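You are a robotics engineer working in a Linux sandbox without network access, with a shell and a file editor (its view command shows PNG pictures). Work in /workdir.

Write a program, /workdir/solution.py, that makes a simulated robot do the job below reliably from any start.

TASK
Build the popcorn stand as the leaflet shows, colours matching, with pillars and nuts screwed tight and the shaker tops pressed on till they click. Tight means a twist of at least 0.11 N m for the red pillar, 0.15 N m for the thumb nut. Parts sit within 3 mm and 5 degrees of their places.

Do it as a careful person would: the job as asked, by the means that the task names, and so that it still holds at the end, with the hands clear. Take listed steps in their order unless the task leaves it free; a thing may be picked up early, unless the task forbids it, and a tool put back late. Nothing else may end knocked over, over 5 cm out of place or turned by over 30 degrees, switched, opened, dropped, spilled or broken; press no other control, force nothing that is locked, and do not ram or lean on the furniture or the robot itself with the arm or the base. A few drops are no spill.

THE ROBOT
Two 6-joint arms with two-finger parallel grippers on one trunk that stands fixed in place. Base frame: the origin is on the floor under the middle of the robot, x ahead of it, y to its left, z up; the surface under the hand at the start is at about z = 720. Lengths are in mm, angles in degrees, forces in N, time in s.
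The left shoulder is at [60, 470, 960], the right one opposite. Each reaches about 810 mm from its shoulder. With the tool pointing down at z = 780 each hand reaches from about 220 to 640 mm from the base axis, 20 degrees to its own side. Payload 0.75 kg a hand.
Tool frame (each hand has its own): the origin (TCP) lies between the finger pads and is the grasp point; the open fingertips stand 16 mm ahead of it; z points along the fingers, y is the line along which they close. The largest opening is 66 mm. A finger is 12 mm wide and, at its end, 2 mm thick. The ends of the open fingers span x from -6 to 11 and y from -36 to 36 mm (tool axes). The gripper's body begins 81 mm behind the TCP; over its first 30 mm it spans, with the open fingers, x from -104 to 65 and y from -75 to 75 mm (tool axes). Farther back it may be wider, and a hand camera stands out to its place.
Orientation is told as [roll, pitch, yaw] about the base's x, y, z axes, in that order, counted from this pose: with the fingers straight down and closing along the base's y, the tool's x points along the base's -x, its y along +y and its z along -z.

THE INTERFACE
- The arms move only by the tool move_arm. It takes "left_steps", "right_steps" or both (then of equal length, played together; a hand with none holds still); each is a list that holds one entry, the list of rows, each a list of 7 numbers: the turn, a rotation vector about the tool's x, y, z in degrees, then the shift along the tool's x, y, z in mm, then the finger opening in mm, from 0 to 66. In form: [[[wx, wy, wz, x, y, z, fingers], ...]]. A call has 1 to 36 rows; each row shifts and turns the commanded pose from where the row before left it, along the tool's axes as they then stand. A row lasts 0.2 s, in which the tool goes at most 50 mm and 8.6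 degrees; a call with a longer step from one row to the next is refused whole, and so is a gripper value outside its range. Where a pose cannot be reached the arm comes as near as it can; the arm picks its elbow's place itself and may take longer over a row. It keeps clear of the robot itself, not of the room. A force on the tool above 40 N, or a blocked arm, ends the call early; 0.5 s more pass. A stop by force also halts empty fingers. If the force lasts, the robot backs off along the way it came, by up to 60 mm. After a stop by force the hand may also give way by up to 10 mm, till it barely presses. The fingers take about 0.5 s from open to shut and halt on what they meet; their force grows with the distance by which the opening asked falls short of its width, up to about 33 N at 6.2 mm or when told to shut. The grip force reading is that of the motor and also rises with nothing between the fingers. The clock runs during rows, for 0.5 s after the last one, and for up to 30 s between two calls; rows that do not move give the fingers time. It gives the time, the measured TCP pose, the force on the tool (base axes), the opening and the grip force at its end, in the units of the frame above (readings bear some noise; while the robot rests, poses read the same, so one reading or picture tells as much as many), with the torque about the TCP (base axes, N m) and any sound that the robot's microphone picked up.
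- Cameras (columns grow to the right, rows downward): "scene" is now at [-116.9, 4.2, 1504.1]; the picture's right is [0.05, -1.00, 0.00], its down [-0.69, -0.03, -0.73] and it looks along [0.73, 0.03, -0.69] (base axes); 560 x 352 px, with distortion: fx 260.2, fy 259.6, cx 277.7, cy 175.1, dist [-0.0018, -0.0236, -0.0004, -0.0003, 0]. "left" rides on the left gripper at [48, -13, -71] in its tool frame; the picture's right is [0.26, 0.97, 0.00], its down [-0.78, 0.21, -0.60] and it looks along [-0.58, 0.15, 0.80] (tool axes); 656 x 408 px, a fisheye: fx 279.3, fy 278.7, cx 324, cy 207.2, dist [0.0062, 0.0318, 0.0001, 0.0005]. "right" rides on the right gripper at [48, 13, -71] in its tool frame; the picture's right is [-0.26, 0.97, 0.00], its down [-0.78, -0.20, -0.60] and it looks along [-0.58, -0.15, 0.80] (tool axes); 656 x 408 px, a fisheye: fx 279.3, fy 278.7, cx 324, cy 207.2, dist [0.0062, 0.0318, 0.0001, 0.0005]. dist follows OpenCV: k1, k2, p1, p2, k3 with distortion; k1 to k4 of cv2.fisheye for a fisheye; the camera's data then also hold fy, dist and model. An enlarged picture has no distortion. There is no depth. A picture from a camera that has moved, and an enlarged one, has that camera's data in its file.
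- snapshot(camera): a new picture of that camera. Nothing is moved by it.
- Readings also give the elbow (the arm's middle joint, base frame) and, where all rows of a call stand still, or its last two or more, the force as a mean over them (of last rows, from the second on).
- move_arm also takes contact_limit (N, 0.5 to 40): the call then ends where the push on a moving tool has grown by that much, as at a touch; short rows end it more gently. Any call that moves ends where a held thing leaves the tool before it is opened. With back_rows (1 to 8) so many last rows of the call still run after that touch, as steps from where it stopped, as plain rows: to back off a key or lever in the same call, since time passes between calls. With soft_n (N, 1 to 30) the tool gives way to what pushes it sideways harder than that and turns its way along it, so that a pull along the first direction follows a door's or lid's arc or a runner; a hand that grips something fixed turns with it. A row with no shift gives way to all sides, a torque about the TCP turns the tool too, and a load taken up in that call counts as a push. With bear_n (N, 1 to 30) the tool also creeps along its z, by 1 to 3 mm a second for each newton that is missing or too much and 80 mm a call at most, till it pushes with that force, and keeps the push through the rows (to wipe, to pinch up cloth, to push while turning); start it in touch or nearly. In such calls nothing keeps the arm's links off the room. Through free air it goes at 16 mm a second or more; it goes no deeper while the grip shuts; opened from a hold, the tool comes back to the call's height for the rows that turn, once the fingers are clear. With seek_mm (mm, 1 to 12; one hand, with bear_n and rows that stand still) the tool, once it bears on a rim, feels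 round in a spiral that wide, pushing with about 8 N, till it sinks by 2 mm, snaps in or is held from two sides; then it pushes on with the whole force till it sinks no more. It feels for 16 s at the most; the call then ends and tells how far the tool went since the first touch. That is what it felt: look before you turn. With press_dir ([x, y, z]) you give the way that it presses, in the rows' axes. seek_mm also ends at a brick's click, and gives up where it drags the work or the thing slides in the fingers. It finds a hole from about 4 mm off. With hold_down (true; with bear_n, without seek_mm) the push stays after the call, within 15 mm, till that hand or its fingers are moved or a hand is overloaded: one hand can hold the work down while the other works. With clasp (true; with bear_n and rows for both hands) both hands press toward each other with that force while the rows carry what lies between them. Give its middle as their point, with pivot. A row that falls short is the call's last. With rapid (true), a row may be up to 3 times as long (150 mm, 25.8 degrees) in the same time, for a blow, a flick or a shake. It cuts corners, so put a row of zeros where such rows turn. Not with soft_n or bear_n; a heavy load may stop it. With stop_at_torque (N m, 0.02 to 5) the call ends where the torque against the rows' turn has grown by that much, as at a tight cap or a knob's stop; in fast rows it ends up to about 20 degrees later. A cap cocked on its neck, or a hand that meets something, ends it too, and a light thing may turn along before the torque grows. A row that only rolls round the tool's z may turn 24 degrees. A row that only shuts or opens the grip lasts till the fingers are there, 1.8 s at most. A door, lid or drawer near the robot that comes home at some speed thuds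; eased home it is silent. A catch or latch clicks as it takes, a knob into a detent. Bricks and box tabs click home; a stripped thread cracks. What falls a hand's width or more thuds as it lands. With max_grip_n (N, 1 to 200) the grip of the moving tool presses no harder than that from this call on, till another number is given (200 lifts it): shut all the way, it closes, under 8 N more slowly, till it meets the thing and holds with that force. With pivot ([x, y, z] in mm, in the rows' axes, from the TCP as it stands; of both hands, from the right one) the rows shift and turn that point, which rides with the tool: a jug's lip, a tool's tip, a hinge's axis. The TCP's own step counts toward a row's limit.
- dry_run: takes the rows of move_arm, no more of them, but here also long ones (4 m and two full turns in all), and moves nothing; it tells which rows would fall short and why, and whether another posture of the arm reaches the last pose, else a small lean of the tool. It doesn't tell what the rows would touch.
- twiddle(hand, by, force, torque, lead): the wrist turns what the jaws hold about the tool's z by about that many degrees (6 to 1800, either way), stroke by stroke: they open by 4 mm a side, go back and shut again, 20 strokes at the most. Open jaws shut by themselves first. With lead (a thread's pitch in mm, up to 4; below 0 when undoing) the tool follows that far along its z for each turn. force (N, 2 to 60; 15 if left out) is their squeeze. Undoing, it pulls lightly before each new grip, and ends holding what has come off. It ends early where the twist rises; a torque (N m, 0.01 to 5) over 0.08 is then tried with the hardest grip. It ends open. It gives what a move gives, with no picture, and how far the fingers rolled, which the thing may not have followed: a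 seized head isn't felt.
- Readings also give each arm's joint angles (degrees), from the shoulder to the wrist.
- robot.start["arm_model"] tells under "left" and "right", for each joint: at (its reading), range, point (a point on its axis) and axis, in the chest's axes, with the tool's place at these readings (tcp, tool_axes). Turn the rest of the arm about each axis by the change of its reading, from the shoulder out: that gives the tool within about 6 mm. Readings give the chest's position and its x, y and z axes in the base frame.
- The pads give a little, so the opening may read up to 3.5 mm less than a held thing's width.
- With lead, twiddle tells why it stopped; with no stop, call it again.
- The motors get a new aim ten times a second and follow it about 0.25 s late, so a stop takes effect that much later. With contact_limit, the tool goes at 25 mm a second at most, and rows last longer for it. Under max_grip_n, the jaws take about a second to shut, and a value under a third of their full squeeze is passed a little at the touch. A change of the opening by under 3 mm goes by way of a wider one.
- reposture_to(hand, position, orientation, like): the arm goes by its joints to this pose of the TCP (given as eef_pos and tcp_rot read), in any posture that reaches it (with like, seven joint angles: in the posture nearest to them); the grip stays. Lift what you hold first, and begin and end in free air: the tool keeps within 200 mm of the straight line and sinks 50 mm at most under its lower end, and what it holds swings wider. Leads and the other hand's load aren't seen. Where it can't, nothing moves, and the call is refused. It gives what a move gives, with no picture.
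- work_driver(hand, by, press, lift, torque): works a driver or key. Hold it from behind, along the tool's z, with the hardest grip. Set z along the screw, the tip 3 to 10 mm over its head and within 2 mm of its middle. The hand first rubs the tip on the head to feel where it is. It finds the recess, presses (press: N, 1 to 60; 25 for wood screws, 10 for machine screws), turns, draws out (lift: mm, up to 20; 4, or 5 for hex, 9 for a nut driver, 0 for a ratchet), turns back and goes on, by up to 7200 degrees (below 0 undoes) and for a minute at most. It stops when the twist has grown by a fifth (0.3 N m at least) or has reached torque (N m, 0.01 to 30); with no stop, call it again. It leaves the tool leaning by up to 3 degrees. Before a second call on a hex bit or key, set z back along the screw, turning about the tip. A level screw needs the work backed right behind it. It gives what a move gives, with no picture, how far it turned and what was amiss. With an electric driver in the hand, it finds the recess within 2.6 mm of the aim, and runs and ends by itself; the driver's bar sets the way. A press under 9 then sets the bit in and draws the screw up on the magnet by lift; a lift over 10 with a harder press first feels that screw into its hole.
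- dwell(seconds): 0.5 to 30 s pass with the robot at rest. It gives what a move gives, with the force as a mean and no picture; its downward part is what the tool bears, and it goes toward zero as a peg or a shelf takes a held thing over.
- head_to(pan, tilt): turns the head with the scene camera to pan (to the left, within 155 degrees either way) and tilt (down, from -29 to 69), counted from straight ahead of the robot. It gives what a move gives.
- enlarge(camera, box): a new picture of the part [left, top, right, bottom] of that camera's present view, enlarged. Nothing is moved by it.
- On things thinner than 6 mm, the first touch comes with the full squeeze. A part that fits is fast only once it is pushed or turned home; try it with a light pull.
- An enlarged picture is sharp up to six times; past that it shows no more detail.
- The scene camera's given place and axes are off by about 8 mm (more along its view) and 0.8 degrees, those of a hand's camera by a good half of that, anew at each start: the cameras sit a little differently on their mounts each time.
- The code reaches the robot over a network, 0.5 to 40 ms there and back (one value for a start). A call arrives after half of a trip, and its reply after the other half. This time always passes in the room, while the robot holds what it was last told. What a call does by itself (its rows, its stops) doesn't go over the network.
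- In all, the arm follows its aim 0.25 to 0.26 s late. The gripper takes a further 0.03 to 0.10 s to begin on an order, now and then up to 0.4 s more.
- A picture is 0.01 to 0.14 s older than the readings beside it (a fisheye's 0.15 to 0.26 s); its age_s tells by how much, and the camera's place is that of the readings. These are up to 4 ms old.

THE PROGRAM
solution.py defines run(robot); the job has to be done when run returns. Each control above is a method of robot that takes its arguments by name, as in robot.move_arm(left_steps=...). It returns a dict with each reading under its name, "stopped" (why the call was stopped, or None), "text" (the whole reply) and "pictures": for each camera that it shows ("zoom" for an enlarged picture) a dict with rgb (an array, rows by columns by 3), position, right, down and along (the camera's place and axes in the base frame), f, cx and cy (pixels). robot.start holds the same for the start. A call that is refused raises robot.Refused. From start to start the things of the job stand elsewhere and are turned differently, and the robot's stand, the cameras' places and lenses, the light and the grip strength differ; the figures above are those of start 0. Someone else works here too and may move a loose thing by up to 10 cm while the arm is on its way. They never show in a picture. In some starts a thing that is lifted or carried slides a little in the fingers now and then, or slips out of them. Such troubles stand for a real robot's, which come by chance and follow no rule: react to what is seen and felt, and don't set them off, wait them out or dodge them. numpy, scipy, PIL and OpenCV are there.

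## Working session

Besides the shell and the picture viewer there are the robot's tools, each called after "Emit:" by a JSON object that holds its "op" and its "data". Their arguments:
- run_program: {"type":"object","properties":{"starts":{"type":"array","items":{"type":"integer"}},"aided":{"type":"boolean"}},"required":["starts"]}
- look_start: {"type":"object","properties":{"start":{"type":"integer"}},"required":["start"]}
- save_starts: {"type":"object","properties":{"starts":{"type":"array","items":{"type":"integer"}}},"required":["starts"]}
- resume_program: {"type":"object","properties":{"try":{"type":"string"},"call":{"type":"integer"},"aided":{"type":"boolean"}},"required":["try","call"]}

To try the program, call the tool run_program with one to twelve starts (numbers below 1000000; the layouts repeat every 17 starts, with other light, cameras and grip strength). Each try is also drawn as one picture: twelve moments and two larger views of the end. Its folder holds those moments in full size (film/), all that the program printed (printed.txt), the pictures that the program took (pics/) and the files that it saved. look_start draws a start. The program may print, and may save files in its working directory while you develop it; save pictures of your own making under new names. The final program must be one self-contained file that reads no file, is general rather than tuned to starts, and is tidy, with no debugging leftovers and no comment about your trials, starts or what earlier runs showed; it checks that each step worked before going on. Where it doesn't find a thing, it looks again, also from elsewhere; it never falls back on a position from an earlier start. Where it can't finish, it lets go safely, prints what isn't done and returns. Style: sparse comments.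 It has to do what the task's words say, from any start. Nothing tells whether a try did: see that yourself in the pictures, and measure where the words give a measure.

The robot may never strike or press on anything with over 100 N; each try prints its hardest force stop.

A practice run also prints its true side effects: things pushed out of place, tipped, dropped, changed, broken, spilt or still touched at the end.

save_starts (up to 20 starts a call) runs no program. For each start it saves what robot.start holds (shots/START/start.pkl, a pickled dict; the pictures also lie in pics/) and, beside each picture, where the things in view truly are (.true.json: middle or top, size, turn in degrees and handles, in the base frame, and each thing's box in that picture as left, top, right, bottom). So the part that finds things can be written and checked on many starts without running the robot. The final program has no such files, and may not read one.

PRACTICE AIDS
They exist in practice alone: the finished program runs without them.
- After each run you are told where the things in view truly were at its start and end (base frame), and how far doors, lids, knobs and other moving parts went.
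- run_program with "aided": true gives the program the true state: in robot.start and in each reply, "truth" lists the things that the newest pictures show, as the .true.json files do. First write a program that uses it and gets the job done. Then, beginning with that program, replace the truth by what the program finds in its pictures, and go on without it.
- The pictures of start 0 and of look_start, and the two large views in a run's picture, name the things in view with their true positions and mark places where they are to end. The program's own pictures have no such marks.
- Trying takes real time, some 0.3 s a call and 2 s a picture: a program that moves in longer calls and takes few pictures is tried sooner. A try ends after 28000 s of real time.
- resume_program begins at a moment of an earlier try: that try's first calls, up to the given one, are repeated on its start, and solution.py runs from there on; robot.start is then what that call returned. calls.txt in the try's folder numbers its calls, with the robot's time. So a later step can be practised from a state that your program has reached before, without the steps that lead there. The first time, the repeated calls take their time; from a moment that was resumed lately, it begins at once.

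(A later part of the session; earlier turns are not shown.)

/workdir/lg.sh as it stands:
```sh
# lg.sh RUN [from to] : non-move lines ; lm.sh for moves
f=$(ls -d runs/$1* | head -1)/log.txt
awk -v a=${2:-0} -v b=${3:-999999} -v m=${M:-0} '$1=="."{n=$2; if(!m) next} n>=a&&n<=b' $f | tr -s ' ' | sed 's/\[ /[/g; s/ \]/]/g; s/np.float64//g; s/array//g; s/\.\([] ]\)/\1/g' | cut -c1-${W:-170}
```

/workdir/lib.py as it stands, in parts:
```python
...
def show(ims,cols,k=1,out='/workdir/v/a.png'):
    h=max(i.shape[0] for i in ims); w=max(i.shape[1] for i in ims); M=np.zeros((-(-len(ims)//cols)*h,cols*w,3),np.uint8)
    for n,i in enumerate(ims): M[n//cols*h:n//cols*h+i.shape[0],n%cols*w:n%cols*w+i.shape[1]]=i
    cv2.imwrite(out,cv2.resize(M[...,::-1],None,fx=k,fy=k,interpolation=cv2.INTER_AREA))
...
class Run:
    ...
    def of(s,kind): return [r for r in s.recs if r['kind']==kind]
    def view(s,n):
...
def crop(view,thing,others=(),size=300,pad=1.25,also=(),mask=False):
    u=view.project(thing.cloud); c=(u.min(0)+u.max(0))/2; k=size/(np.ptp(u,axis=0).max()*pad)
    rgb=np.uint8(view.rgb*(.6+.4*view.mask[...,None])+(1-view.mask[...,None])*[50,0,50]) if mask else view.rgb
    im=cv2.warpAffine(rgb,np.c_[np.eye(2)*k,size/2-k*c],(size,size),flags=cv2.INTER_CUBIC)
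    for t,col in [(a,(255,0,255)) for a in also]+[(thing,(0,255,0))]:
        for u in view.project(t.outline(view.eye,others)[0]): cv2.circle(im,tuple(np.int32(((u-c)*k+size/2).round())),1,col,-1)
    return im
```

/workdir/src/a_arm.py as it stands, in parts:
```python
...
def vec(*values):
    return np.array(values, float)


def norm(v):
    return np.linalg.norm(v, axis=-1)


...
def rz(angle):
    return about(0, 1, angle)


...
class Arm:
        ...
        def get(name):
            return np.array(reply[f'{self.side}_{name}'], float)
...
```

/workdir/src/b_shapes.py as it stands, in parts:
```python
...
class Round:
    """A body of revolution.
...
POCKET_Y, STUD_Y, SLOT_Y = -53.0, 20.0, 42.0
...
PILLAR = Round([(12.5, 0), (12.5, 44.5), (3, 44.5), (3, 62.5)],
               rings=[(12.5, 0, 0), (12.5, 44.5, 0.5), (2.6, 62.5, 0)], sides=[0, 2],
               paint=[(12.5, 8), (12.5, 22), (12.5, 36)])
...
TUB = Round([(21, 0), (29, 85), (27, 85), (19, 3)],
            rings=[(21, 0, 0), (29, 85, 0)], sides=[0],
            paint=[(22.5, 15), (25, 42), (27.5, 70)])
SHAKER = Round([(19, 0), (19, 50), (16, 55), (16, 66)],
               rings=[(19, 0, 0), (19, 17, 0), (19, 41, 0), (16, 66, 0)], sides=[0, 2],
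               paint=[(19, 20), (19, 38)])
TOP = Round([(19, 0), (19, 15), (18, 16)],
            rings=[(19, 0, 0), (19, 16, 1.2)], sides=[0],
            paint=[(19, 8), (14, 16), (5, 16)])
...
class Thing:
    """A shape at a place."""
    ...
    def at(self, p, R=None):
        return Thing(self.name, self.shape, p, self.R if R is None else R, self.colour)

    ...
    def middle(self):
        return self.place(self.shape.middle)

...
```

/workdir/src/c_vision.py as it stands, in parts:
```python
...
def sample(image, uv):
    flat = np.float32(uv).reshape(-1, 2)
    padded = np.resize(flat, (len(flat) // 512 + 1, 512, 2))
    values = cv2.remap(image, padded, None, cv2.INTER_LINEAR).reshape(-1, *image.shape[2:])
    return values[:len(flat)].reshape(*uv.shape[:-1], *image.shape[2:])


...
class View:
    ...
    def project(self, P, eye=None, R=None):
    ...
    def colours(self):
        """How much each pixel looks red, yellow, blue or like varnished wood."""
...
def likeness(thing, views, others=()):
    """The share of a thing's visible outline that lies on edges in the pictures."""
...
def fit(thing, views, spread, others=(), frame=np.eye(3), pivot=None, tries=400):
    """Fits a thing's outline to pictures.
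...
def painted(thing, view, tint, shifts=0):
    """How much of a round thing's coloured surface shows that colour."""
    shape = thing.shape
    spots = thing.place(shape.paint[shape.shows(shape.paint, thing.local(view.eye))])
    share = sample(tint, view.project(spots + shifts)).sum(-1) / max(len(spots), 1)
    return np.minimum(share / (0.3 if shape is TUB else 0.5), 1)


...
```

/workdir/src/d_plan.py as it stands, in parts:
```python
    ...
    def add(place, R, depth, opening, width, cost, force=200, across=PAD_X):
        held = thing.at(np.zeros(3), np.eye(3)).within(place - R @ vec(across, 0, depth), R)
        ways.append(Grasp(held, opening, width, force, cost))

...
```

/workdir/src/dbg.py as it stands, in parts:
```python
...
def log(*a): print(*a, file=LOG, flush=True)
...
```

```bash
cd /workdir; export OMP_NUM_THREADS=1 OPENBLAS_NUM_THREADS=1; for r in 10 13 15 2 7; do echo == $r; grep -h "on seat \(rack\|left nut\|right nut\|left pillar\|right pillar\)" runs/035_start$r/log.txt; done; ls runs/035_start10; python - <<'E'
from lib import *
R=Run('035_start10')
ims=[]
for n in (447,478):
    r=[r for r in R.of('fit') if r['n']==n and r['thing'].name=='rack'][0]
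    v=R.view(r['views'][-1]); im=v.rgb.copy(); ims.append(im)
r=[r for r in R.of('fit') if r['n']==755][-1]; v=R.view(r['views'][-1]); ims.append(v.rgb)
r=[r for r in R.of('fit') if 640<r['n']<700 and r['who']=='sight'][0]; v=R.view(r['views'][-1]); ims.append(v.rgb)
show(ims,2)
E
```

```text
== 10
  on seat left pillar 0.77 [ 2.16  0.12 -0.72] 0.4
  on seat right pillar 0.79 [ 1.89  0.05 -1.08] 0.9
  on seat rack 0.85 [ 3.18 -0.12 -1.17] 4.4
  on seat rack 0.82 [ 2.73 -0.53 -1.45] 4.6
  on seat rack 0.83 [ 2.8  -0.59 -1.44] 2.1
  on seat left nut 0.84 [ 0.38  0.82 -0.28] 1.3
  on seat right nut 0.79 [0.39 6.17 0.9 ] 0.6
  on seat right nut 0.27 [0.32 0.76 0.16] 0.3
== 13
  on seat left pillar 0.76 [ 1.97  0.48 -1.3 ] 1.0
  on seat right pillar 0.78 [ 1.4   0.18 -0.97] 0.4
  on seat rack 0.85 [ 2.53 -0.7  -0.31] 1.0
  on seat left nut 0.82 [-0.27  0.25 -0.28] 0.8
  on seat right nut 0.5 [ 0.44  0.05 -0.16] 0.8
== 15
  on seat left pillar 0.79 [ 2.44 -0.05 -0.82] 0.7
  on seat right pillar 0.8 [ 2.4  -0.01 -1.12] 0.8
  on seat rack 0.86 [ 1.82 -0.36 -0.58] 0.5
  on seat left nut 0.73 [ 0.95  0.63 -1.3 ] 2.9
== 2
  on seat left pillar 0.81 [ 2.2  -0.05 -1.12] 0.4
  on seat right pillar 0.78 [ 1.85  0.26 -1.21] 0.8
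  on seat rack 0.83 [ 2.06 -0.87  0.05] 1.0
  on seat left nut 0.65 [0.3  0.72 0.13] 0.3
  on seat right nut 0.68 [ 0.83  0.42 -0.1 ] 0.5
== 7
  on seat left pillar 0.88 [ 2.35 -0.07 -0.57] 0.4
  on seat right pillar 0.79 [ 2.    0.21 -0.52] 1.0
  on seat rack 0.85 [ 2.19  0.75 -0.33] 0.4
  on seat left nut 0.89 [ 0.41 -0.34 -0.25] 0.6
  on seat left nut 0.86 [ 0.6  -0.32 -0.28] 0.7
  on seat left nut 0.13 [0.45 1.97 0.79] 0.2
  on seat left nut 0.83 [ 0.52 -0.28 -0.32] 0.7
  on seat left nut 0.89 [ 0.59 -0.29 -0.3 ] 1.0
calls.txt
film
film.png
log.txt
pics
printed.txt
rec.pkl
solution.py
top15.png
top502.png
```

View /workdir/v/a.png

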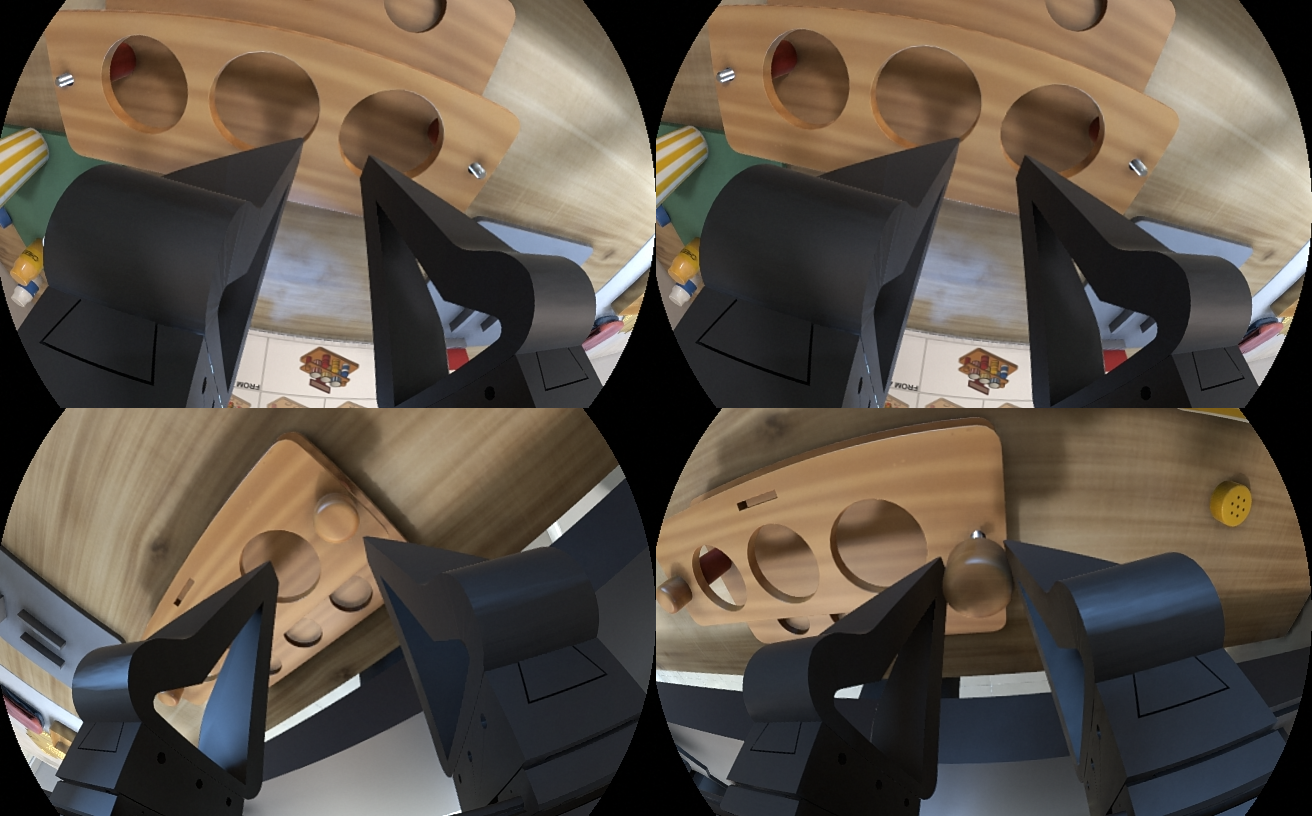

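```bash
cd /workdir; export OMP_NUM_THREADS=1 OPENBLAS_NUM_THREADS=1; python - <<'E'
from lib import *
from collections import defaultdict
D=defaultdict(set)
for s in (2,7,10,13,15):
    R=Run('035_start%d'%s)
    for r in R.of('view'):
        T=r['truth']; b=[t for t in T if 'base' in t['name']]
        if not b: continue
        b=b[0]
        for t in T:
            d=(vec(*t['centre'])-b['centre'])@rz(b['yaw'])
            if t is not b and abs(d[0])<135 and abs(d[1])<85 and t['tilt']<3 and int(t['centre'][2]) in (771,788,802,820,783,765,796):
                D[t['name'],int(t['centre'][2])].add((s,*d[:2].round(1),b['yaw']))
print(T[0])
for k,v in sorted(D.items()):
    v=np.array(list(v)); print(k,len(v),np.median(abs(v[:,1])).round(1),np.median(v[:,2]).round(1))
E
M=1 W=200 bash lg.sh 035_start7 600 845 | grep -v "look<\|settle<\|ease<" | awk '{ if ($1==".") print $2,$4,$9,$10,$11,$15,$16,"Tz",$24,$26,$27,$28,$29,$30,$31,$32,$33,$34,$35,$36; else print}' | cut -c1-110 | awk '!/roll<stroke/ || NR%3==0' | tail -75
```

```text
{'name': 'popcorn stand base', 'centre': [316.0, -31.0, 736.0], 'size': [270.0, 165.0, 31.0], 'yaw': -93.0, 'tilt': 0, 'foot_top_z': [720.0, 751.0]}
('blue shaker top', 796) 1 67.0 -52.0
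('blue striped popcorn tub', 783) 3 66.0 22.0
('cheese shaker', 765) 1 1.0 -53.0
('chilli shaker', 765) 1 65.0 -53.0
('popcorn sign', 820) 4 0.6 63.6
('red pillar', 771) 130 119.0 22.0
('red pillar', 788) 4 119.0 20.9
('red shaker top', 796) 1 65.0 -53.0
('red striped popcorn tub', 783) 2 66.4 21.4
('salt shaker', 765) 4 66.8 -52.8
('thumb nut', 802) 41 119.0 22.0
('tub rack', 788) 54 0.5 30.0
('yellow shaker top', 796) 1 1.0 -53.0
('yellow striped popcorn tub', 783) 2 1.2 22.0
  693 l roll<stroke 1 t 834.2 p [328.2 86.6 814.9] z [0.3 -0.7] q6 -125 F [0.4 -0.3 -0.1] T [0 -0.08 0.12] w 2
 stroke [0.14 0.11 0.04 0.02]
  696 l fingers<screw 2 t 836.7 p [327.8 85.9 814.1] z [0.5 -1] q6 -121 F [3.8 -5.6 -1.7] T [0.18 0.12 -0.01] 
  697 l roll<screw 1 t 837.4 p [326.8 86 814.1] z [0.3 -0.9] q6 -134 F [5 -5 -1.2] T [0.07 0.09 0.01] w 35.7 0
 fit 699 screw left nut 0.97 d [2.1 2.8 0.2] r [-0 0.3 -0] ERR [-3 0.8 0.7] tilt 0
  702 l fingers<screw 2 t 840.7 p [329.4 88.5 814.8] z [0.6 -0.3] q6 -135 F [-1.7 1.4 3.8] T [0.1 0.13 0.04] w
  705 l roll<stroke 1 t 842.9 p [328.7 86.9 814.9] z [0.5 -0.5] q6 -125 F [-4.2 3.9 0.7] T [-0.03 -0.1 0.13] w
 stroke [0.11 0.05 0.05 0.05]
  708 l fingers<screw 2 t 845.4 p [327.3 86 814.7] z [0.5 -0.3] q6 -120 F [-0.8 0.7 -2.4] T [-0.15 -0.14 0.01]
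  709 l roll<screw 1 t 846.1 p [327.4 85.8 814.8] z [0.6 -0.4] q6 -135 F [0.4 -1.2 -1] T [0.08 0 0.01] w 35.7 
 fit 711 screw left nut 0.96 d [2.1 2.8 0.3] r [-0 0.2 -0] ERR [-2.5 0.6 0.8] tilt 0
  715 l fingers<screw 2 t 850.1 p [329.7 89.2 815] z [0.2 -0.2] q6 -135 F [-0.4 0.7 -0.2] T [-0.23 -0.09 0.03]
  718 l roll<stroke 1 t 852.4 p [329.9 89.3 815.1] z [0.3 -0.1] q6 -124 F [-0.4 -1.2 0.5] T [-0.12 -0.03 0.17]
  721 l roll<stroke 1 t 854.5 p [329.8 89.8 815.2] z [0.2 -0] q6 -111 F [0.7 -0.9 0.1] T [0 0.09 0.15] w 23.9 
  724 l roll<stroke 1 t 856.7 p [330.5 90.3 815.3] z [0.3 0] q6 -100 F [-1.5 1 0.6] T [-0.02 0.02 0.21] w 23.6
  727 l roll<stroke 1 t 859.0 p [330.8 90.3 815.3] z [0.3 -0] q6 -88 F [0.2 -0.1 -0.5] T [-0.07 -0.01 0.18] w 
 stroke [0.14 0.15 0.09 0 0.09 0.07 -0.01 0.02 0.13 0.11 0.15 0.1 0.06 0.16]
  731 l fingers<screw 2 t 862.2 p [331.8 90.4 815.6] z [0.5 -0] q6 -79 F [0.2 -0.1 -1.3] T [-0.16 -0.05 0.05] 
  732 l roll<screw 3 t 863.3 p [331.3 90.6 815.7] z [0.3 0] q6 -134 F [1.1 -2.8 -0.2] T [0.13 0.06 0.02] w 36.
 fit 734 screw left nut 0.95 d [-2.4 -1.4 0.3] r [-0 0.2 0] ERR [-3.1 0.2 0.8] tilt 0
  739 l fingers<screw 2 t 868.1 p [328.9 89.9 814.3] z [0.1 0.2] q6 -135 F [1 -0.4 0.2] T [-0.07 0.04 0.02] w 
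  741 l roll<stroke 1 t 869.5 p [329.3 89.8 815] z [-0.1 0.1] q6 -128 F [-2 4.3 -0.4] T [-0.15 -0.11 0.14] w 2
  744 l roll<stroke 1 t 871.6 p [329.6 89.7 815.4] z [-0.1 0.1] q6 -116 F [-1.2 2.1 -0.3] T [-0.02 -0.04 0.11]
  747 l roll<stroke 1 t 873.8 p [329.7 89.4 815.8] z [-0 0.1] q6 -103 F [-1.8 2.9 0.7] T [-0.05 -0.05 0.02] w 
  750 l fingers<screw 2 t 876.3 p [330.4 89.6 815.9] z [0.1 0.1] q6 -99 F [1.8 -1.2 -0.9] T [-0.05 0.04 0.04] 
  751 l roll<screw 2 t 877.2 p [330.2 88.8 816.1] z [0.1 -0.1] q6 -134 F [2.8 -5 0.4] T [0.2 0.09 -0.04] w 36.
 fit 753 screw left nut 0.97 d [-0.9 0.1 0.3] r [-0 0.2 0] ERR [-2.7 0.9 0.8] tilt 0
  758 l fingers<screw 2 t 881.9 p [329.6 89.2 815.1] z [-0.1 -0] q6 -135 F [-1.7 3.1 4] T [-0.13 0.04 0.01] w 
  759 l roll<stroke 20 t 882.9 p [329 87.2 815] z [0.1 -0.3] q6 -131 F [2.4 -4.1 0.4] T [0.08 0.14 -0.04] w 23
  762 l roll<stroke 1 t 885.0 p [328.5 86.8 815] z [-0.2 -0.5] q6 -120 F [1 -2.5 0.1] T [0.14 0.03 0.1] w 23.9
  765 l roll<stroke 1 t 887.1 p [326.5 86.4 814.9] z [-0.4 -0.3] q6 -108 F [-1.2 -0.4 1.5] T [-0.1 -0.11 0.08]
 stroke [0.1 0.06 0.02 -0.02 0.13 -0]
  767 l fingers<screw 2 t 888.7 p [326.8 86.9 814.9] z [-0.3 -0.3] q6 -108 F [3.5 -4.2 -1.6] T [0.14 0.16 0.06
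  768 l roll<screw 2 t 889.6 p [326.8 87.5 815.2] z [-0.3 -0] q6 -134 F [-2.9 3.5 -1] T [-0.18 -0.07 0] w 36.1
 fit 770 screw left nut 0.97 d [2.5 2.8 0.3] r [-0 0.3 0] ERR [-2.7 0.4 0.8] tilt 0
  773 l fingers<screw 2 t 892.9 p [329 90.9 815.3] z [-0.2 0.1] q6 -135 F [3.4 -6.7 0] T [-0.01 -0.06 -0.01] w
  774 l roll<stroke 1 t 893.6 p [329.1 90.9 815.3] z [-0.2 0.1] q6 -133 F [4.4 -7.7 1.5] T [0.17 0.05 0.24] w 
  777 l roll<stroke 1 t 896.0 p [329.5 91.3 815.6] z [-0.3 0] q6 -120 F [2.3 -3.4 -0.6] T [-0.09 -0.11 0.11] w
  780 l roll<stroke 1 t 898.1 p [329.9 91.5 815.6] z [-0.3 0] q6 -107 F [2.4 -3.3 0] T [-0.08 -0.08 0.11] w 23
  783 l fingers<screw 2 t 900.7 p [329.2 92.4 816] z [-0.5 0.2] q6 -103 F [0.6 -0.7 -0.8] T [0.19 0.1 -0.01] w
  784 l roll<screw 2 t 901.6 p [330.7 91.9 816] z [-0.2 0] q6 -135 F [-2.6 2.1 -0.5] T [-0.13 -0.1 0.03] w 35.
 fit 786 screw left nut 0.94 d [-2.3 -1.1 0.1] r [-0 0.1 0] ERR [-2.6 0.8 0.6] tilt 0
  791 l fingers<screw 2 t 906.3 p [328.1 91.2 814.6] z [0 0.1] q6 -135 F [0.3 0.4 -0.5] T [0 -0.07 -0.02] w 23
  792 l roll<stroke 20 t 907.3 p [327.8 89.3 814.5] z [0.1 -0.3] q6 -131 F [-0.6 -0.3 0.2] T [-0.13 -0.17 -0.1
  795 l roll<stroke 1 t 909.4 p [326.8 89.5 814.6] z [-0.1 -0.2] q6 -120 F [1.5 -4 0.8] T [0.11 0.17 0.19] w 2
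 stroke [0.08 0.08 0.11 0.02 0.17]
  799 l fingers<screw 2 t 912.8 p [325.2 89.8 814.9] z [-0.2 0.2] q6 -111 F [2.2 -2.9 -1.3] T [0.17 0.09 0] w 
  800 l roll<screw 2 t 913.7 p [325.3 89.8 815.1] z [-0.2 0.2] q6 -134 F [-0.5 0.5 -1.3] T [0.06 0.02 -0.02] w
 fit 803 screw left nut 0.96 d [1.9 2.7 0.2] r [-0 0.1 -0] ERR [-2.8 0.4 0.7] tilt 0
  806 l fingers<screw 2 t 917.8 p [327.2 93.2 815.2] z [0.1 0.3] q6 -135 F [3.1 -4.7 -0.6] T [-0.11 -0.21 -0.0
  808 l roll<stroke 1 t 919.2 p [327.2 93.4 815.3] z [-0 0.3] q6 -128 F [3.7 -6.8 -1] T [0.06 0 0.16] w 23.9 2
  811 l roll<stroke 1 t 921.4 p [327.8 93.9 815.7] z [0.1 0.3] q6 -116 F [1.6 -3.6 -0.4] T [-0.1 -0.09 0.08] w
  814 l roll<stroke 1 t 923.5 p [328.7 94.4 815.8] z [0.1 0.3] q6 -103 F [2.7 -2.8 -1] T [0.11 0.06 0.02] w 23
  817 l fingers<screw 2 t 926.0 p [329 94.1 816.1] z [0.2 0.1] q6 -99 F [1.1 -3.4 -0.8] T [0.2 0.07 -0.01] w 3
  818 l roll<screw 2 t 927.0 p [329.5 94 816.3] z [0.3 0.1] q6 -134 F [0.7 -0.4 -0.3] T [0.18 0.11 -0.06] w 36
 fit 820 screw left nut 0.95 d [-2.9 -1.5 0.3] r [-0 0.1 0] ERR [-3.3 0.6 0.8] tilt 0
  822 l fingers<screw 2 t 929.6 p [326.7 92.8 815.2] z [0 0.2] q6 -135 F [-1.8 4.2 2.3] T [-0.15 -0.03 -0.02] 
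  823 l roll<stroke 20 t 930.5 p [324.2 89.2 815.1] z [0.1 -0.2] q6 -129 F [1.6 -5.2 -0.3] T [0.06 0.08 -0.11]
  826 l roll<stroke 1 t 932.7 p [324.6 90.6 815.1] z [-0.2 -0] q6 -120 F [-3.8 3.5 -3.7] T [-0.25 -0.13 0.27] 
 stroke [-0.06 -0.02 0.19 0.09 0.08]
  830 l fingers<screw 2 t 935.7 p [325.6 90.7 815.3] z [-0 -0.2] q6 -110 F [1.9 -4.1 -0.3] T [0.19 0.08 -0.03]
  831 l roll<screw 2 t 936.6 p [325.6 91.1 815.3] z [0 -0.1] q6 -135 F [0.8 -3.2 -0.4] T [0.16 0.07 -0.02] w 3
 fit 833 screw left nut 0.96 d [2.5 6.2 0.3] r [-0 0.2 -0] ERR [-2.8 0.3 0.8] tilt 0
  836 l fingers<screw 2 t 939.9 p [328.3 98 815] z [-0.3 0.1] q6 -135 F [4.7 -7.6 0.2] T [0.12 -0.03 0] w 23.6
  837 l fingers<screw 2 t 941.0 p [328.3 98 815.2] z [-0.3 0.1] q6 -135 F [2.8 -4.9 -3.8] T [-0.11 -0.12 0.01]
  838 l withdraw<screw 6 t 942.7 p [329.3 96.3 869.8] z [-0.3 -0.2] q6 -135 F [-0.1 -0.8 -5.6] T [-0.17 -0.11 
 fit 840 sight rack 0.79 d [2.6 0.6 0.1] r [0 0.1 1.4] ERR [-2.6 -0.2 0.6] tilt 0 yaw -0.2
 fit 840 on_seat left nut 0.89 d [0.4 -0.3 -0.3] r [0.4 0.4 -0] ERR [-2.9 0.3 0.4] tilt 0
 fit 840 on_seat left nut 0.87 d [0.6 -0.8 -4.1] r [2.1 0.9 -0] ERR [-2.7 -0.2 1.6] tilt 0
 on seat left nut 0.89 [0.41 -0.34 -0.25] 0.6
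SETBACK 840 the left nut is not fast
  842 l fingers<recover 2 t 945.3 p [329.9 96.7 870.2] z [-0.3 -0.2] q6 -135 F [-2.7 3.5 -1.7] T [-0.1 -0.19 -
  843 l withdraw<recover 6 t 947.0 p [330.5 95.5 926] z [-0.2 -0.3] q6 -135 F [1.1 -1.6 -4.6] T [-0.17 -0.09 0
STEP 843 t 947.0 real 966 mount left nut
  845 l travel<park 13 t 950.9 p [249.2 430 1081.7] z [0.8 0.1] q6 -13 F [4.2 -1.2 3] T [-0.11 -0.21 0.04] w 4
```

```bash
cd /workdir; cat > tw.py <<'E'
import sys,glob,re
for d in sorted(glob.glob('runs/%s*'%sys.argv[1])):
    out=''; 
    for l in open(d+'/log.txt'):
        w=l.split()
        if not w: continue
        if w[0]=='STEP': name=' '.join(w[7:])
        if w[0]=='idle': out+='\n%s %s idle%s: '%(d[9:],name,sorted(re.findall(r'\d\.\d*',l))[-2]); first=True
        if w[0]=='.' and w[3].startswith('roll<stroke') and int(w[4])>1:
            T=re.search(r'T \[(.*?)\]',l).group(1).split()[2]; q=re.search(r'q6 (\S+)',l).group(1); g=re.search(r' w (\S+) (\S+)',l)
            if first: out+='F%s '%g.group(2); first=False
            out+=(T if 'grew' not in l else 'STOP@'+q).replace('0.','.')+' '
        if w[0]=='stroke' and '[]' not in l: out+='['+' '.join(str(round(float(x)*100)) for x in re.findall(r'-?\d\.\d*',l))+'] '
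    print(out)
E
python tw.py 035 | cut -c1-330
```

```text
start10 left pillar idle0.06: F31.3 .09 .12 .04 .09 .06 STOP@-52 [14 14 13 16 28 32] 
start10 right pillar idle0.02: F30.9 .08 .07 -.02 .08 .06 STOP@-32 [25 16 17 22 23] 
start10 left nut idle0.07: F30.9 .02 -.02 .08 .06 .02 .02 -.02 .12 STOP@-119 [19 19 18 13 22 22] 
start10 right nut idle0.02: F31.2 -.02 -.01 -.01 -.05 .08 -.04 .02 .09 STOP@-99 [27 27] 

start13 left pillar idle0.1: F27.2 -.03 .09 .05 .01 .01 STOP@-52 [12 16 18 13 11 16 16 14 10 11 21 9 7 12 13 8] [15 2 9 15 14 11 8 11 14] 
start13 right pillar idle0.07: F27.2 .01 .03 .06 .01 -.02 STOP@-33 [22 13 12 14 22 17 3 14 17 22 12 16 17 19 14 20] [6 6 13 18 9 13 12 19 19] 
start13 left nut idle0.05: F26.9 .01 .04 .03 .07 .09 .05 .04 .19 [20 21 16 21 18 22 24] [10 25 27] 
start13 right nut idle0.02: F27.2 .01 -.04 .09 .09 -.01 .04 . .08 STOP@-103 [22 20 20 17 28 26] 

start14 left pillar idle0.09: F21.9 .06 .07 .06 -.06 . .04 STOP@-97 [9 14 14 8 14 12 20 15 5 12 18 22] 
start14 right pillar idle0.05: F21.8 .09 -.01 -.05 -.02 -.02 STOP@-16 [23 24] 

start15 left pillar idle0.02: F32.5 .05 .06 .05 .04 .03 STOP@-35 [21 26] 
start15 right pillar idle0.04: F32.8 .11 -.01 -.02 .01 .03 STOP@-37 [16 21 32] 
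start15 left nut idle0.07: F33.1 .1 .01 .06 .02 .07 .06 .07 STOP@133 [20 24 24] 

start2 left pillar idle0.02: F32.8 .07 .06 .03 .09 .1 STOP@-33 [24 21] 
start2 right pillar idle0.08: F32.9 . .02 -.03 .02 .06 STOP@-23 [16 34 15 10 14 27 28] 
start2 left nut idle0.08: F32.4 -.01 .01 .06 .01 .09 .02 .05 .13 STOP@-121 [14 7 17 12 16 25 12 15] [15 5 -4 8 9 10] [19 16 10 2 10 11 7 13 17] [15 17 10 5 11 7 10 11] 
start2 right nut idle0.02: F32.7 .03 .07 .05 .08 . -.03 .07 -.03 STOP@-102 [23 14 18 30 29] 

start7 left pillar idle0.02: F21.2 .01 .09 .08 .09 .11 STOP@-44 [14 15 8 15 14 19 22] 
start7 right pillar idle0.05: F20.9 .09 .07 -.02 .03 .03 STOP@39 [14 -3 15 18 24] 
start7 left nut idle0.08: F21.3 .04 .02 .04 .01 .06 .05 .08 .04 STOP@-112 [0 10 13 12 12 4 7 8 6 -1 -3 -6 8 7 3 4] [14 11 4 2] [11 5 5 5] [14 15 9 0 9 7 -1 2 13 11 15 10 6 16] STOP@-131 [10 6 2 -2 13 0] STOP@-131 [8 8 11 2 17] STOP@-129 [-6 -2 19 9 8] 
start7 left nut idle0.1: F17.3 .02 .02 
start7 left nut idle0.1: F16.7 .07 
start7 left nut idle0.1: F16.6 . 
```

```bash
cd /workdir; export OMP_NUM_THREADS=1 OPENBLAS_NUM_THREADS=1
python - <<'E'
from lib import *
ims=[]
R=Run('035_start15')
for r in R.of('spot'):
    if r['n'] in (668,677,692,767):
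        v=R.view(r['views'][0]); t=r['found'].at(vec(*r['true']['centre'])-10*Z,np.eye(3)); f,s=fit(t,[v],(4,4,1.5,1,1,0),r['known'])
        print(r['n'],r['score'],'direct',s,painted(f,v,v.colours['wood']),np.median(v.image[v.mask>0],0)/[1,2.5,1.5],sample(v.image,v.project(f.middle[None]))/[1,2.5,1.5])
        ims.append(crop(v,f,size=300,pad=3))
R=Run('035_start2')
for r in R.of('fit'):
    if r['n'] in (1264,) and r['who']=='on_seat':
        v=R.view(r['views'][0]); f=r['found']; print(r['n'],r['score'],painted(f,v,v.colours['blue'])); ims.append(crop(v,f,r['known'],size=300,pad=2)); break
for r in R.of('fit'):
    if r['n'] in (1102,1142) and r['who']=='sight':
        v=R.view(r['views'][0]); f=r['found']; print(r['n'],r['score'],f.name); ims.append(crop(v,f,r['known'],size=300,pad=1,mask=True))
for r in R.of('spot'):
    if r['n'] in (1062,):
        v=R.view(r['views'][0]); f=r['found'];print(r['n'],r['score'],likeness(f,[v]),painted(f,v,v.colours['red'])); ims.append(crop(v,f,r['known'],size=300,pad=2))
show(ims,4)
E
```

```text
668 0.3671753022875749 direct 0.6187977131705676 0.04907217 [ 4.67  0.07 -0.22] [[ 4.69  0.24 -0.34]]
677 0.33950004017538726 direct 0.5948646234116615 0.05723 [ 4.72  0.07 -0.22] [[ 4.72  0.25 -0.35]]
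692 0.3122124421298456 direct 0.5909138238908231 0.08326135 [ 4.69  0.07 -0.22] [[ 4.69  0.25 -0.33]]
767 0.42799517406487775 direct 0.5910560652050939 0.12564556 [ 4.48  0.07 -0.22] [[ 4.51  0.25 -0.34]]
1264 0.8875818696403943 0.0
1102 0.26212443455246337 rack
1142 0.07939456228462385 rack
1062 0.37109378483416783 0.8153189441655705 0.22757584
```

View /workdir/v/a.png

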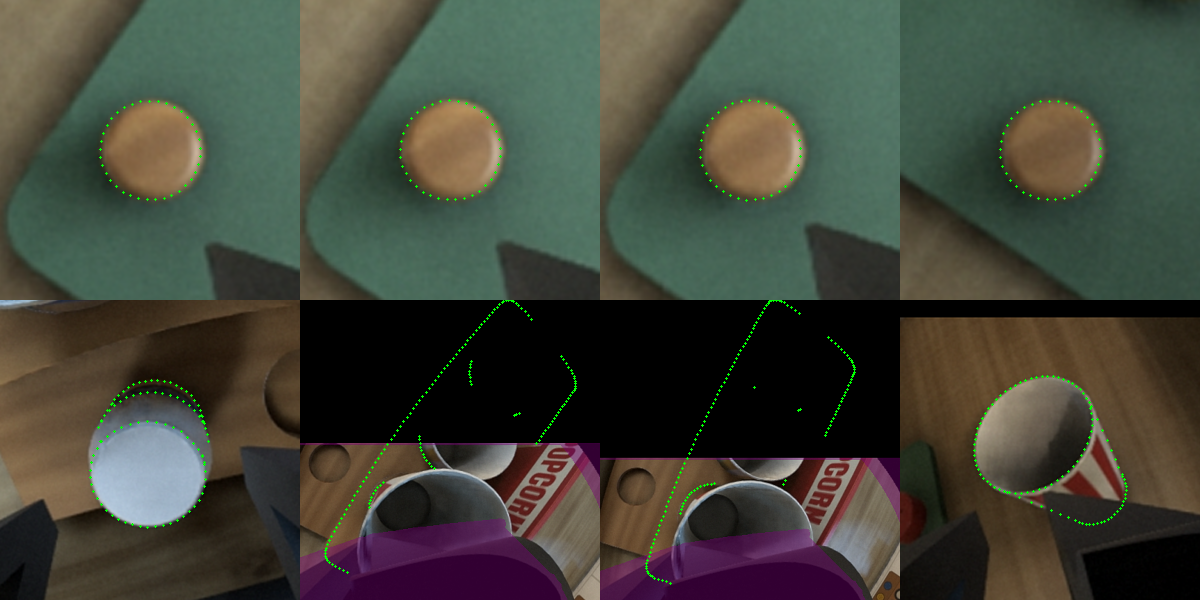

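```bash
cd /workdir; export OMP_NUM_THREADS=1 OPENBLAS_NUM_THREADS=1; python - <<'E'
from lib import *
for s in (15,2,13):
    R=Run('035_start%d'%s); print(s, [e.round(1) for e in R.of('cal')[0]['errors']][1]); seen=set()
    for r in R.of('fit')+R.of('spot'):
        if r.get('who','grip')!='grip' or not r['true'] or not isinstance(r['found'].shape,Round) or r['true']['tilt']>3: continue
        if R.by[r['views'][-1]['V']]['kind']!='view': continue
        key=(r['true']['name'],tuple(np.round(r['true']['centre'],-1)),r['kind'],len(r['views']))
        if key in seen or R.by[r['views'][-1]['V']]['side']=='left' or (r['kind']=='fit' and len(r['views'])<2): continue
        seen.add(key)
        v=R.view(r['views'][-1]); t=r['found'].at(vec(*r['true']['centre'])-r['found'].shape.middle,np.eye(3)); f,sc=fit(t,[v],(4,4,10,.3,.3,0),r['known'],tries=100)
        if r['kind']=='fit' or s==15: print('  ',r['kind'],r['n'],t.name,t.middle,'d%.0f'%norm(v.eye-t.middle),(f.p-t.p).round(1),round(sc,2))
E
```

```text
15 [-1.3 -0.5 -0.3  4.9 -2.6  0.1  6.4  2.6 -1.5  0.  -0.3 -0.  -3.2 -1.6  4.  -0.5  0.5 -0. ]
   fit 92 red top [ 307. -112.  728.] d125 [ 5.3  0.6 -2.3] 0.89
   fit 152 right nut [419.  45. 730.] d120 [ 6.   4.3 -1.1] 0.93
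   fit 324 right pillar [ 266. -144.  771.] d114 [ 7.1  1.3 -1.8] 0.84
   spot 86 red top [ 307. -112.  728.] d217 [ 4.9  2.3 -3.1] 0.99
   spot 318 right pillar [ 266. -144.  771.] d218 [ 5.9  1.2 -5.7] 0.88
   spot 668 right nut [ 436. -486.  739.] d216 [7.1 1.4 8. ] 0.99
   spot 674 right nut [ 436. -486.  739.] d315 [7.9 1.9 5.8] 0.99
   spot 674 yellow top [ 522. -432.  737.] d320 [-1.1  1.1 -5.9] 0.19
   spot 729 right nut [345.  87. 802.] d168 [0. 0. 0.] 0.0
   spot 732 right nut [345.  87. 802.] d463 [0. 0. 0.] 0.0
   spot 764 right nut [ 528. -502.  739.] d351 [7.  2.3 5.9] 0.98
   spot 764 blue top [ 393. -600.  728.] d390 [ 8.5 -3.3 -1.7] 0.66
   spot 767 right nut [ 528. -502.  739.] d217 [7.2 1.7 9.3] 0.99
   spot 948 yellow shaker [ 618. -412.  762.] d288 [0. 0. 0.] 0.0
2 [  1.2  -0.3   0.2  -1.9  -2.2  -0.6 -11.    3.    6.5   0.1  -0.5  -0.   -0.6   2.4   3.1  -0.4   0.2   0. ]
   fit 85 red top [ 313. -194.  728.] d112 [ 3.6  3.6 -1.3] 0.93
   fit 111 red shaker [314. -58. 753.] d110 [ 2.8  4.7 -5.1] 0.7
   fit 140 blue top [399.  33. 728.] d110 [ 1.   4.8 -2.3] 0.92
   fit 331 right pillar [ 254. -147.  771.] d104 [ 3.1  3.6 -2.8] 0.87
   fit 747 right nut [459. -84. 730.] d114 [ 2.2  5.4 -0.6] 0.9
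   fit 935 blue tub [ 723. -286.  763.] d136 [5.5 7.9 1. ] 0.92
   fit 962 blue tub [ 350. -444.  763.] d147 [6.7 3.1 0.3] 0.81
   fit 1017 yellow tub [ 615. -294.  772.] d148 [ 5.   6.7 -0.3] 0.7
   fit 1090 red tub [ 304. -330.  763.] d141 [ 4.8  3.1 -0.4] 0.74
   fit 1125 red tub [ 335. -308.  763.] d142 [4.8 4.2 1.1] 0.95
   fit 1210 blue shaker [ 669. -422.  762.] d106 [ 7.5  7.8 -1.5] 0.61
   fit 1234 blue shaker [ 366. -294.  753.] d112 [ 5.3  4.6 -1.3] 0.77
   fit 1305 blue shaker [257.  30. 765.] d120 [ 0.6  3.6 -2.5] 0.75
13 [-0.9 -0.3 -0.2  1.7  1.6  0.9  1.9 -0.7 -0.8  0.2  0.   0.  -0.7  0.8  1.8 -0.   0.4 -0. ]
   fit 119 blue shaker [ 381. -122.  753.] d124 [-2.3  1.2 -2.2] 0.7
   fit 153 right pillar [385.  58. 751.] d115 [-1.7  1.5 -2. ] 0.82
   fit 178 right nut [401. -14. 730.] d123 [-1.5 -0.3 -0.8] 0.9
   fit 394 right pillar [ 372. -396.  751.] d119 [-3.4  0.2 -0.1] 0.87
   fit 704 right nut [ 600. -393.  739.] d124 [-3.3 -0.9  3.3] 0.98
   fit 923 blue tub [ 702. -508.  763.] d158 [-4.8 -1.8  0.8] 0.8
   fit 971 yellow tub [ 308. -301.  763.] d149 [-7.   0.2 -0.8] 0.66
   fit 1022 red tub [ 449. -287.  772.] d154 [-3.4 -0.4  1.3] 0.91
   fit 1067 blue shaker [ 481. -394.  762.] d122 [-3.9 -2.2 -1.6] 0.69
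   fit 1179 yellow shaker [ 452. -361.  762.] d122 [-3.2 -1.9 -1.1] 0.71
   fit 1220 red shaker [ 760. -283.  753.] d123 [-2.4 -3.  -2.1] 0.75
   fit 1249 red shaker [ 448. -365.  762.] d125 [-3.4 -0.9 -2.4] 0.7
   fit 1290 blue top [ 545. -307.  737.] d126 [-3.1 -0.9  0.9] 0.92
   fit 1337 yellow top [ 457. -495.  728.] d127 [-5.1 -0.5  1. ] 0.83
   fit 1378 red top [ 565. -517.  728.] d124 [-6.  -0.6 -0.1] 0.92
```

```bash
cd /workdir; export OMP_NUM_THREADS=1 OPENBLAS_NUM_THREADS=1; python - <<'E'
from lib import *
ims=[]
for s,ns in ((13,(1114,1144,1179,1220,1067,1249)),(2,(1210,1228,111,1305,935,1017))):
    R=Run('035_start%d'%s)
    for n in ns:
        r=[r for r in R.of('fit')+R.of('spot') if r['n']==n][0]
        v=R.view(r['views'][-1]); t=r['found'].at(vec(*r['true']['centre'])-r['found'].shape.middle,np.eye(3)) if r['true']['tilt']<3 else r['found']; f,sc=fit(t,[v],(4,4,3,.3,.3,0),r['known'],tries=100)
        ims.append(crop(v,f,r['known'],size=320,pad=1.2)); print(n,round(sc,2),round(painted(f,v,v.colours[f.colour]),2),end=' | ')
show(ims,4)
E
```

```text
1114 0.53 1.0 | 1144 0.48 1.0 | 1179 0.71 1.0 | 1220 0.74 0.93 | 1067 0.69 1.0 | 1249 0.7 1.0 | 1210 0.62 1.0 | 1228 0.71 0.27 | 111 0.7 1.0 | 1305 0.74 0.54 | 935 0.92 0.0 | 1017 0.72 0.67 | 
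```

View /workdir/v/a.png

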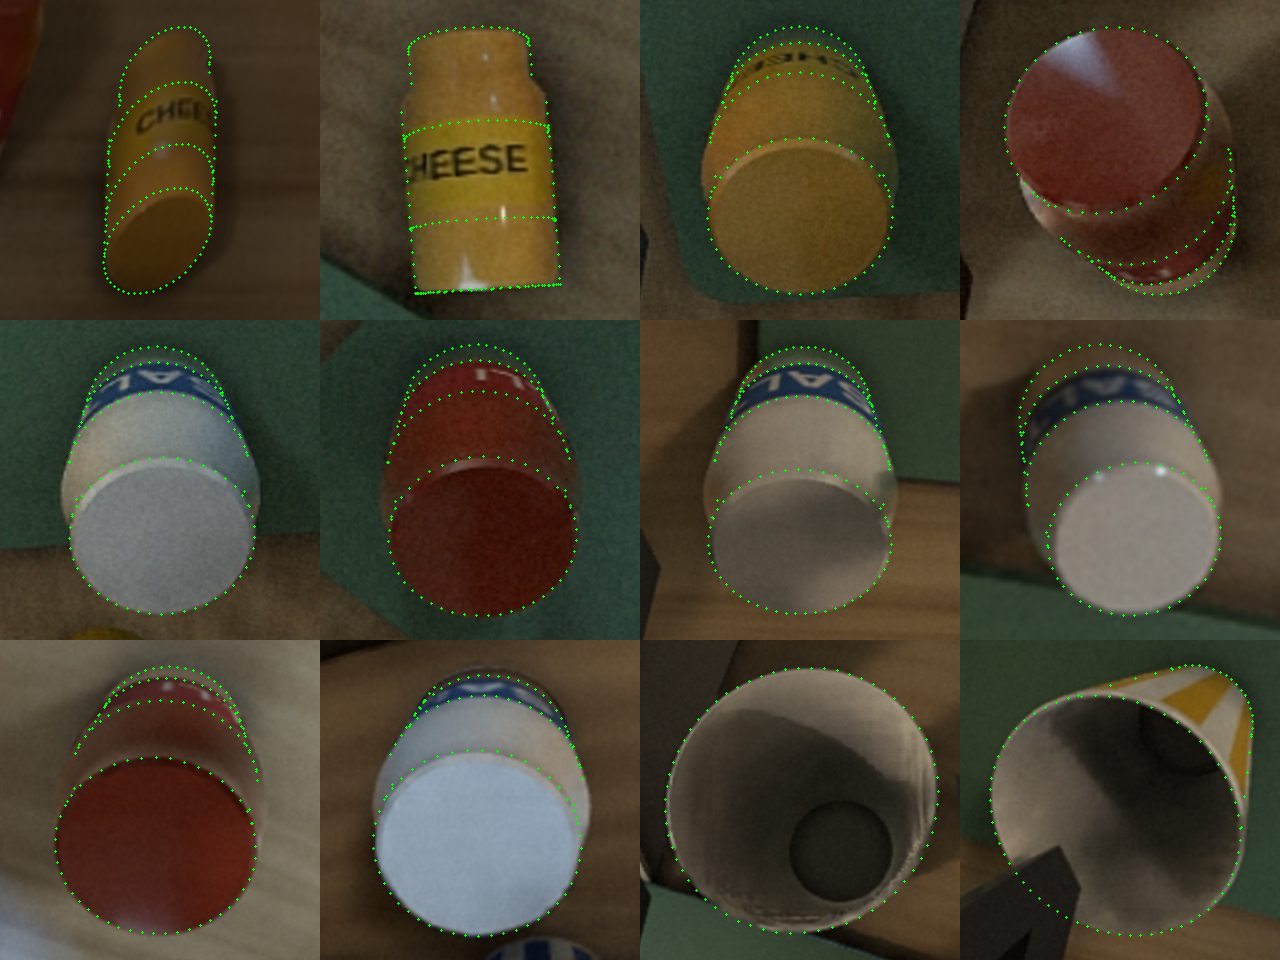

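```bash
cd /workdir; export OMP_NUM_THREADS=1 OPENBLAS_NUM_THREADS=1; cat > tshape2.py <<'E'
from lib import *
import random
data={}
for s in (13,2,15,10,7):
    R=Run('035_start%d'%s)
    for r in R.of('fit')+R.of('spot'):
        if r.get('who','grip') not in('grip','check_hold') or not r['true'] or r['score']<.45 or r['found'].shape not in (SHAKER,): continue
        if R.by[r['views'][-1]['V']]['kind']!='view' or norm(r['found'].middle-r['true']['centre'])>12: continue
        data.setdefault(r['found'].shape,[]).append((R.view(r['views'][-1]),r['found']))
def shaker(x):
    r,l0,l1,sh,sr,n,h,f=x
    return Round([(r,0),(r,sh-sr),(r-.3*sr,sh-.3*sr),(n,sh+1),(n,h-f),(n-f,h)],rings=[(r,0,0),(r,l0,0),(r,l1,0),(r,sh,sr),(n,h,f)],sides=[0,3],paint=[(19,20)])
D=data[SHAKER]; random.seed(0); D=random.sample(D,min(len(D),36)); print(len(D))
def ev(S): return np.mean([fit(Thing('a',S,t.p,t.R),[v],(2,2,2,1,1,1),tries=0)[1] for v,t in D])
print('old',ev(SHAKER))
x=vec(19,17,41,54,5,16,66,1.5); best=ev(shaker(x)); print(best)
for step in (1,.5):
  for i in (1,2,3,4,5,7,0):
    for sg in (1,-1):
        while True:
            y=x.copy(); y[i]+=sg*step*(.4 if i in(0,5,7) else 1); e=ev(shaker(y))
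            if e>best+.002: x,best=y,e
            else: break
  print(x,best,flush=True)
E
time python tshape2.py
```

```text
36
old 0.6952447437643767
0.7078688287157184
[19.  19.  41.  54.   4.  15.2 66.   1.5] 0.7776672840676939
[19.2 19.  41.  54.   4.  15.4 66.   1.5] 0.7855247154682344
real	0m45.921s
user	0m44.030s
sys	0m1.121s
```

```bash
cd /workdir; export OMP_NUM_THREADS=1 OPENBLAS_NUM_THREADS=1; cat > tshape2.py <<'E'
from lib import *
import random
data={}; sizes={}
for s in (13,2,15,10,7):
    R=Run('035_start%d'%s)
    for r in R.of('fit')+R.of('spot'):
        if r['true']: sizes[r['true']['name']]=r['true']['size']
        if r.get('who','grip') not in('grip','check_hold','on_seat') or not r['true'] or r['score']<.45 or r['found'].shape not in (TUB,TOP,PILLAR): continue
        if R.by[r['views'][-1]['V']]['kind']!='view' or norm(r['found'].middle-r['true']['centre'])>12: continue
        data.setdefault(r['found'].shape,[]).append((R,r['views'][-1],r['found']))
print(sizes)
def tub(x): r0,r1,h,f=x; return Round([(r0,0),(r1,h),(r1-2,h),(r0-2,3)],rings=[(r0,0,0),(r1,h,f)],sides=[0],paint=[(19,20)])
def top(x): r,h,f=x; return Round([(r,0),(r,h-f),(r-f,h)],rings=[(r,0,0),(r,h,f)],sides=[0],paint=[(19,20)])
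def pil(x): r,h,f,s,t,s2=x; return Round([(r,0),(r,h),(s,h),(s,t)],rings=[(r,0,0),(r,h,f),(s2,t,0)],sides=[0,2],paint=[(19,20)])
for S0,mk,x,idx in ((TUB,tub,vec(21,29,85,0),(0,1,3)),(TOP,top,vec(19,16,1.2),(1,2)),(PILLAR,pil,vec(12.5,44.5,.5,3,62.5,2.6),(1,2,3,4,5))):
    random.seed(0); D=[(R.view(v),t) for R,v,t in random.sample(data[S0],min(len(data[S0]),30))]
    def ev(S): return np.mean([fit(Thing('a',S,t.p,t.R),[v],(2,2,2,1,1,1),tries=0)[1] for v,t in D])
    best=ev(mk(x)); print(len(D),best)
    for step in (.6,.3):
      for i in idx:
        for sg in (1,-1):
            while True:
                y=x.copy(); y[i]+=sg*step; e=ev(mk(y)) if y[i]>=0 else 0
                if e>best+.003: x,best=y,e
                else: break
    print(x,best,flush=True)
E
time python tshape2.py
```

```text
{'thumb nut': [25.0, 25.0, 20.0], 'salt shaker': [38.0, 38.0, 66.0], 'red pillar': [25.0, 25.0, 62.0], 'popcorn stand base': [270.0, 165.0, 31.0], 'tub rack': [266.0, 92.0, 8.0], 'popcorn sign': [130.0, 4.0, 92.0], 'blue striped popcorn tub': [58.0, 58.0, 85.0], 'yellow striped popcorn tub': [58.0, 58.0, 85.0], 'red striped popcorn tub': [58.0, 58.0, 85.0], 'cheese shaker': [38.0, 38.0, 66.0], 'chilli shaker': [38.0, 38.0, 66.0], 'blue shaker top': [38.0, 38.0, 16.0], 'yellow shaker top': [38.0, 38.0, 16.0], 'red shaker top': [38.0, 38.0, 16.0]}
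30 0.7813113838757114
[21.6 29.9 85.   0. ] 0.7995782167687727
30 0.8549475321824638
[19.  16.   1.2] 0.8549475321824638
30 0.8086128912780244
[12.5 44.2  0.5  3.  62.5  2. ] 0.8347497812632995
real	0m31.063s
user	0m29.393s
sys	0m0.999s
```

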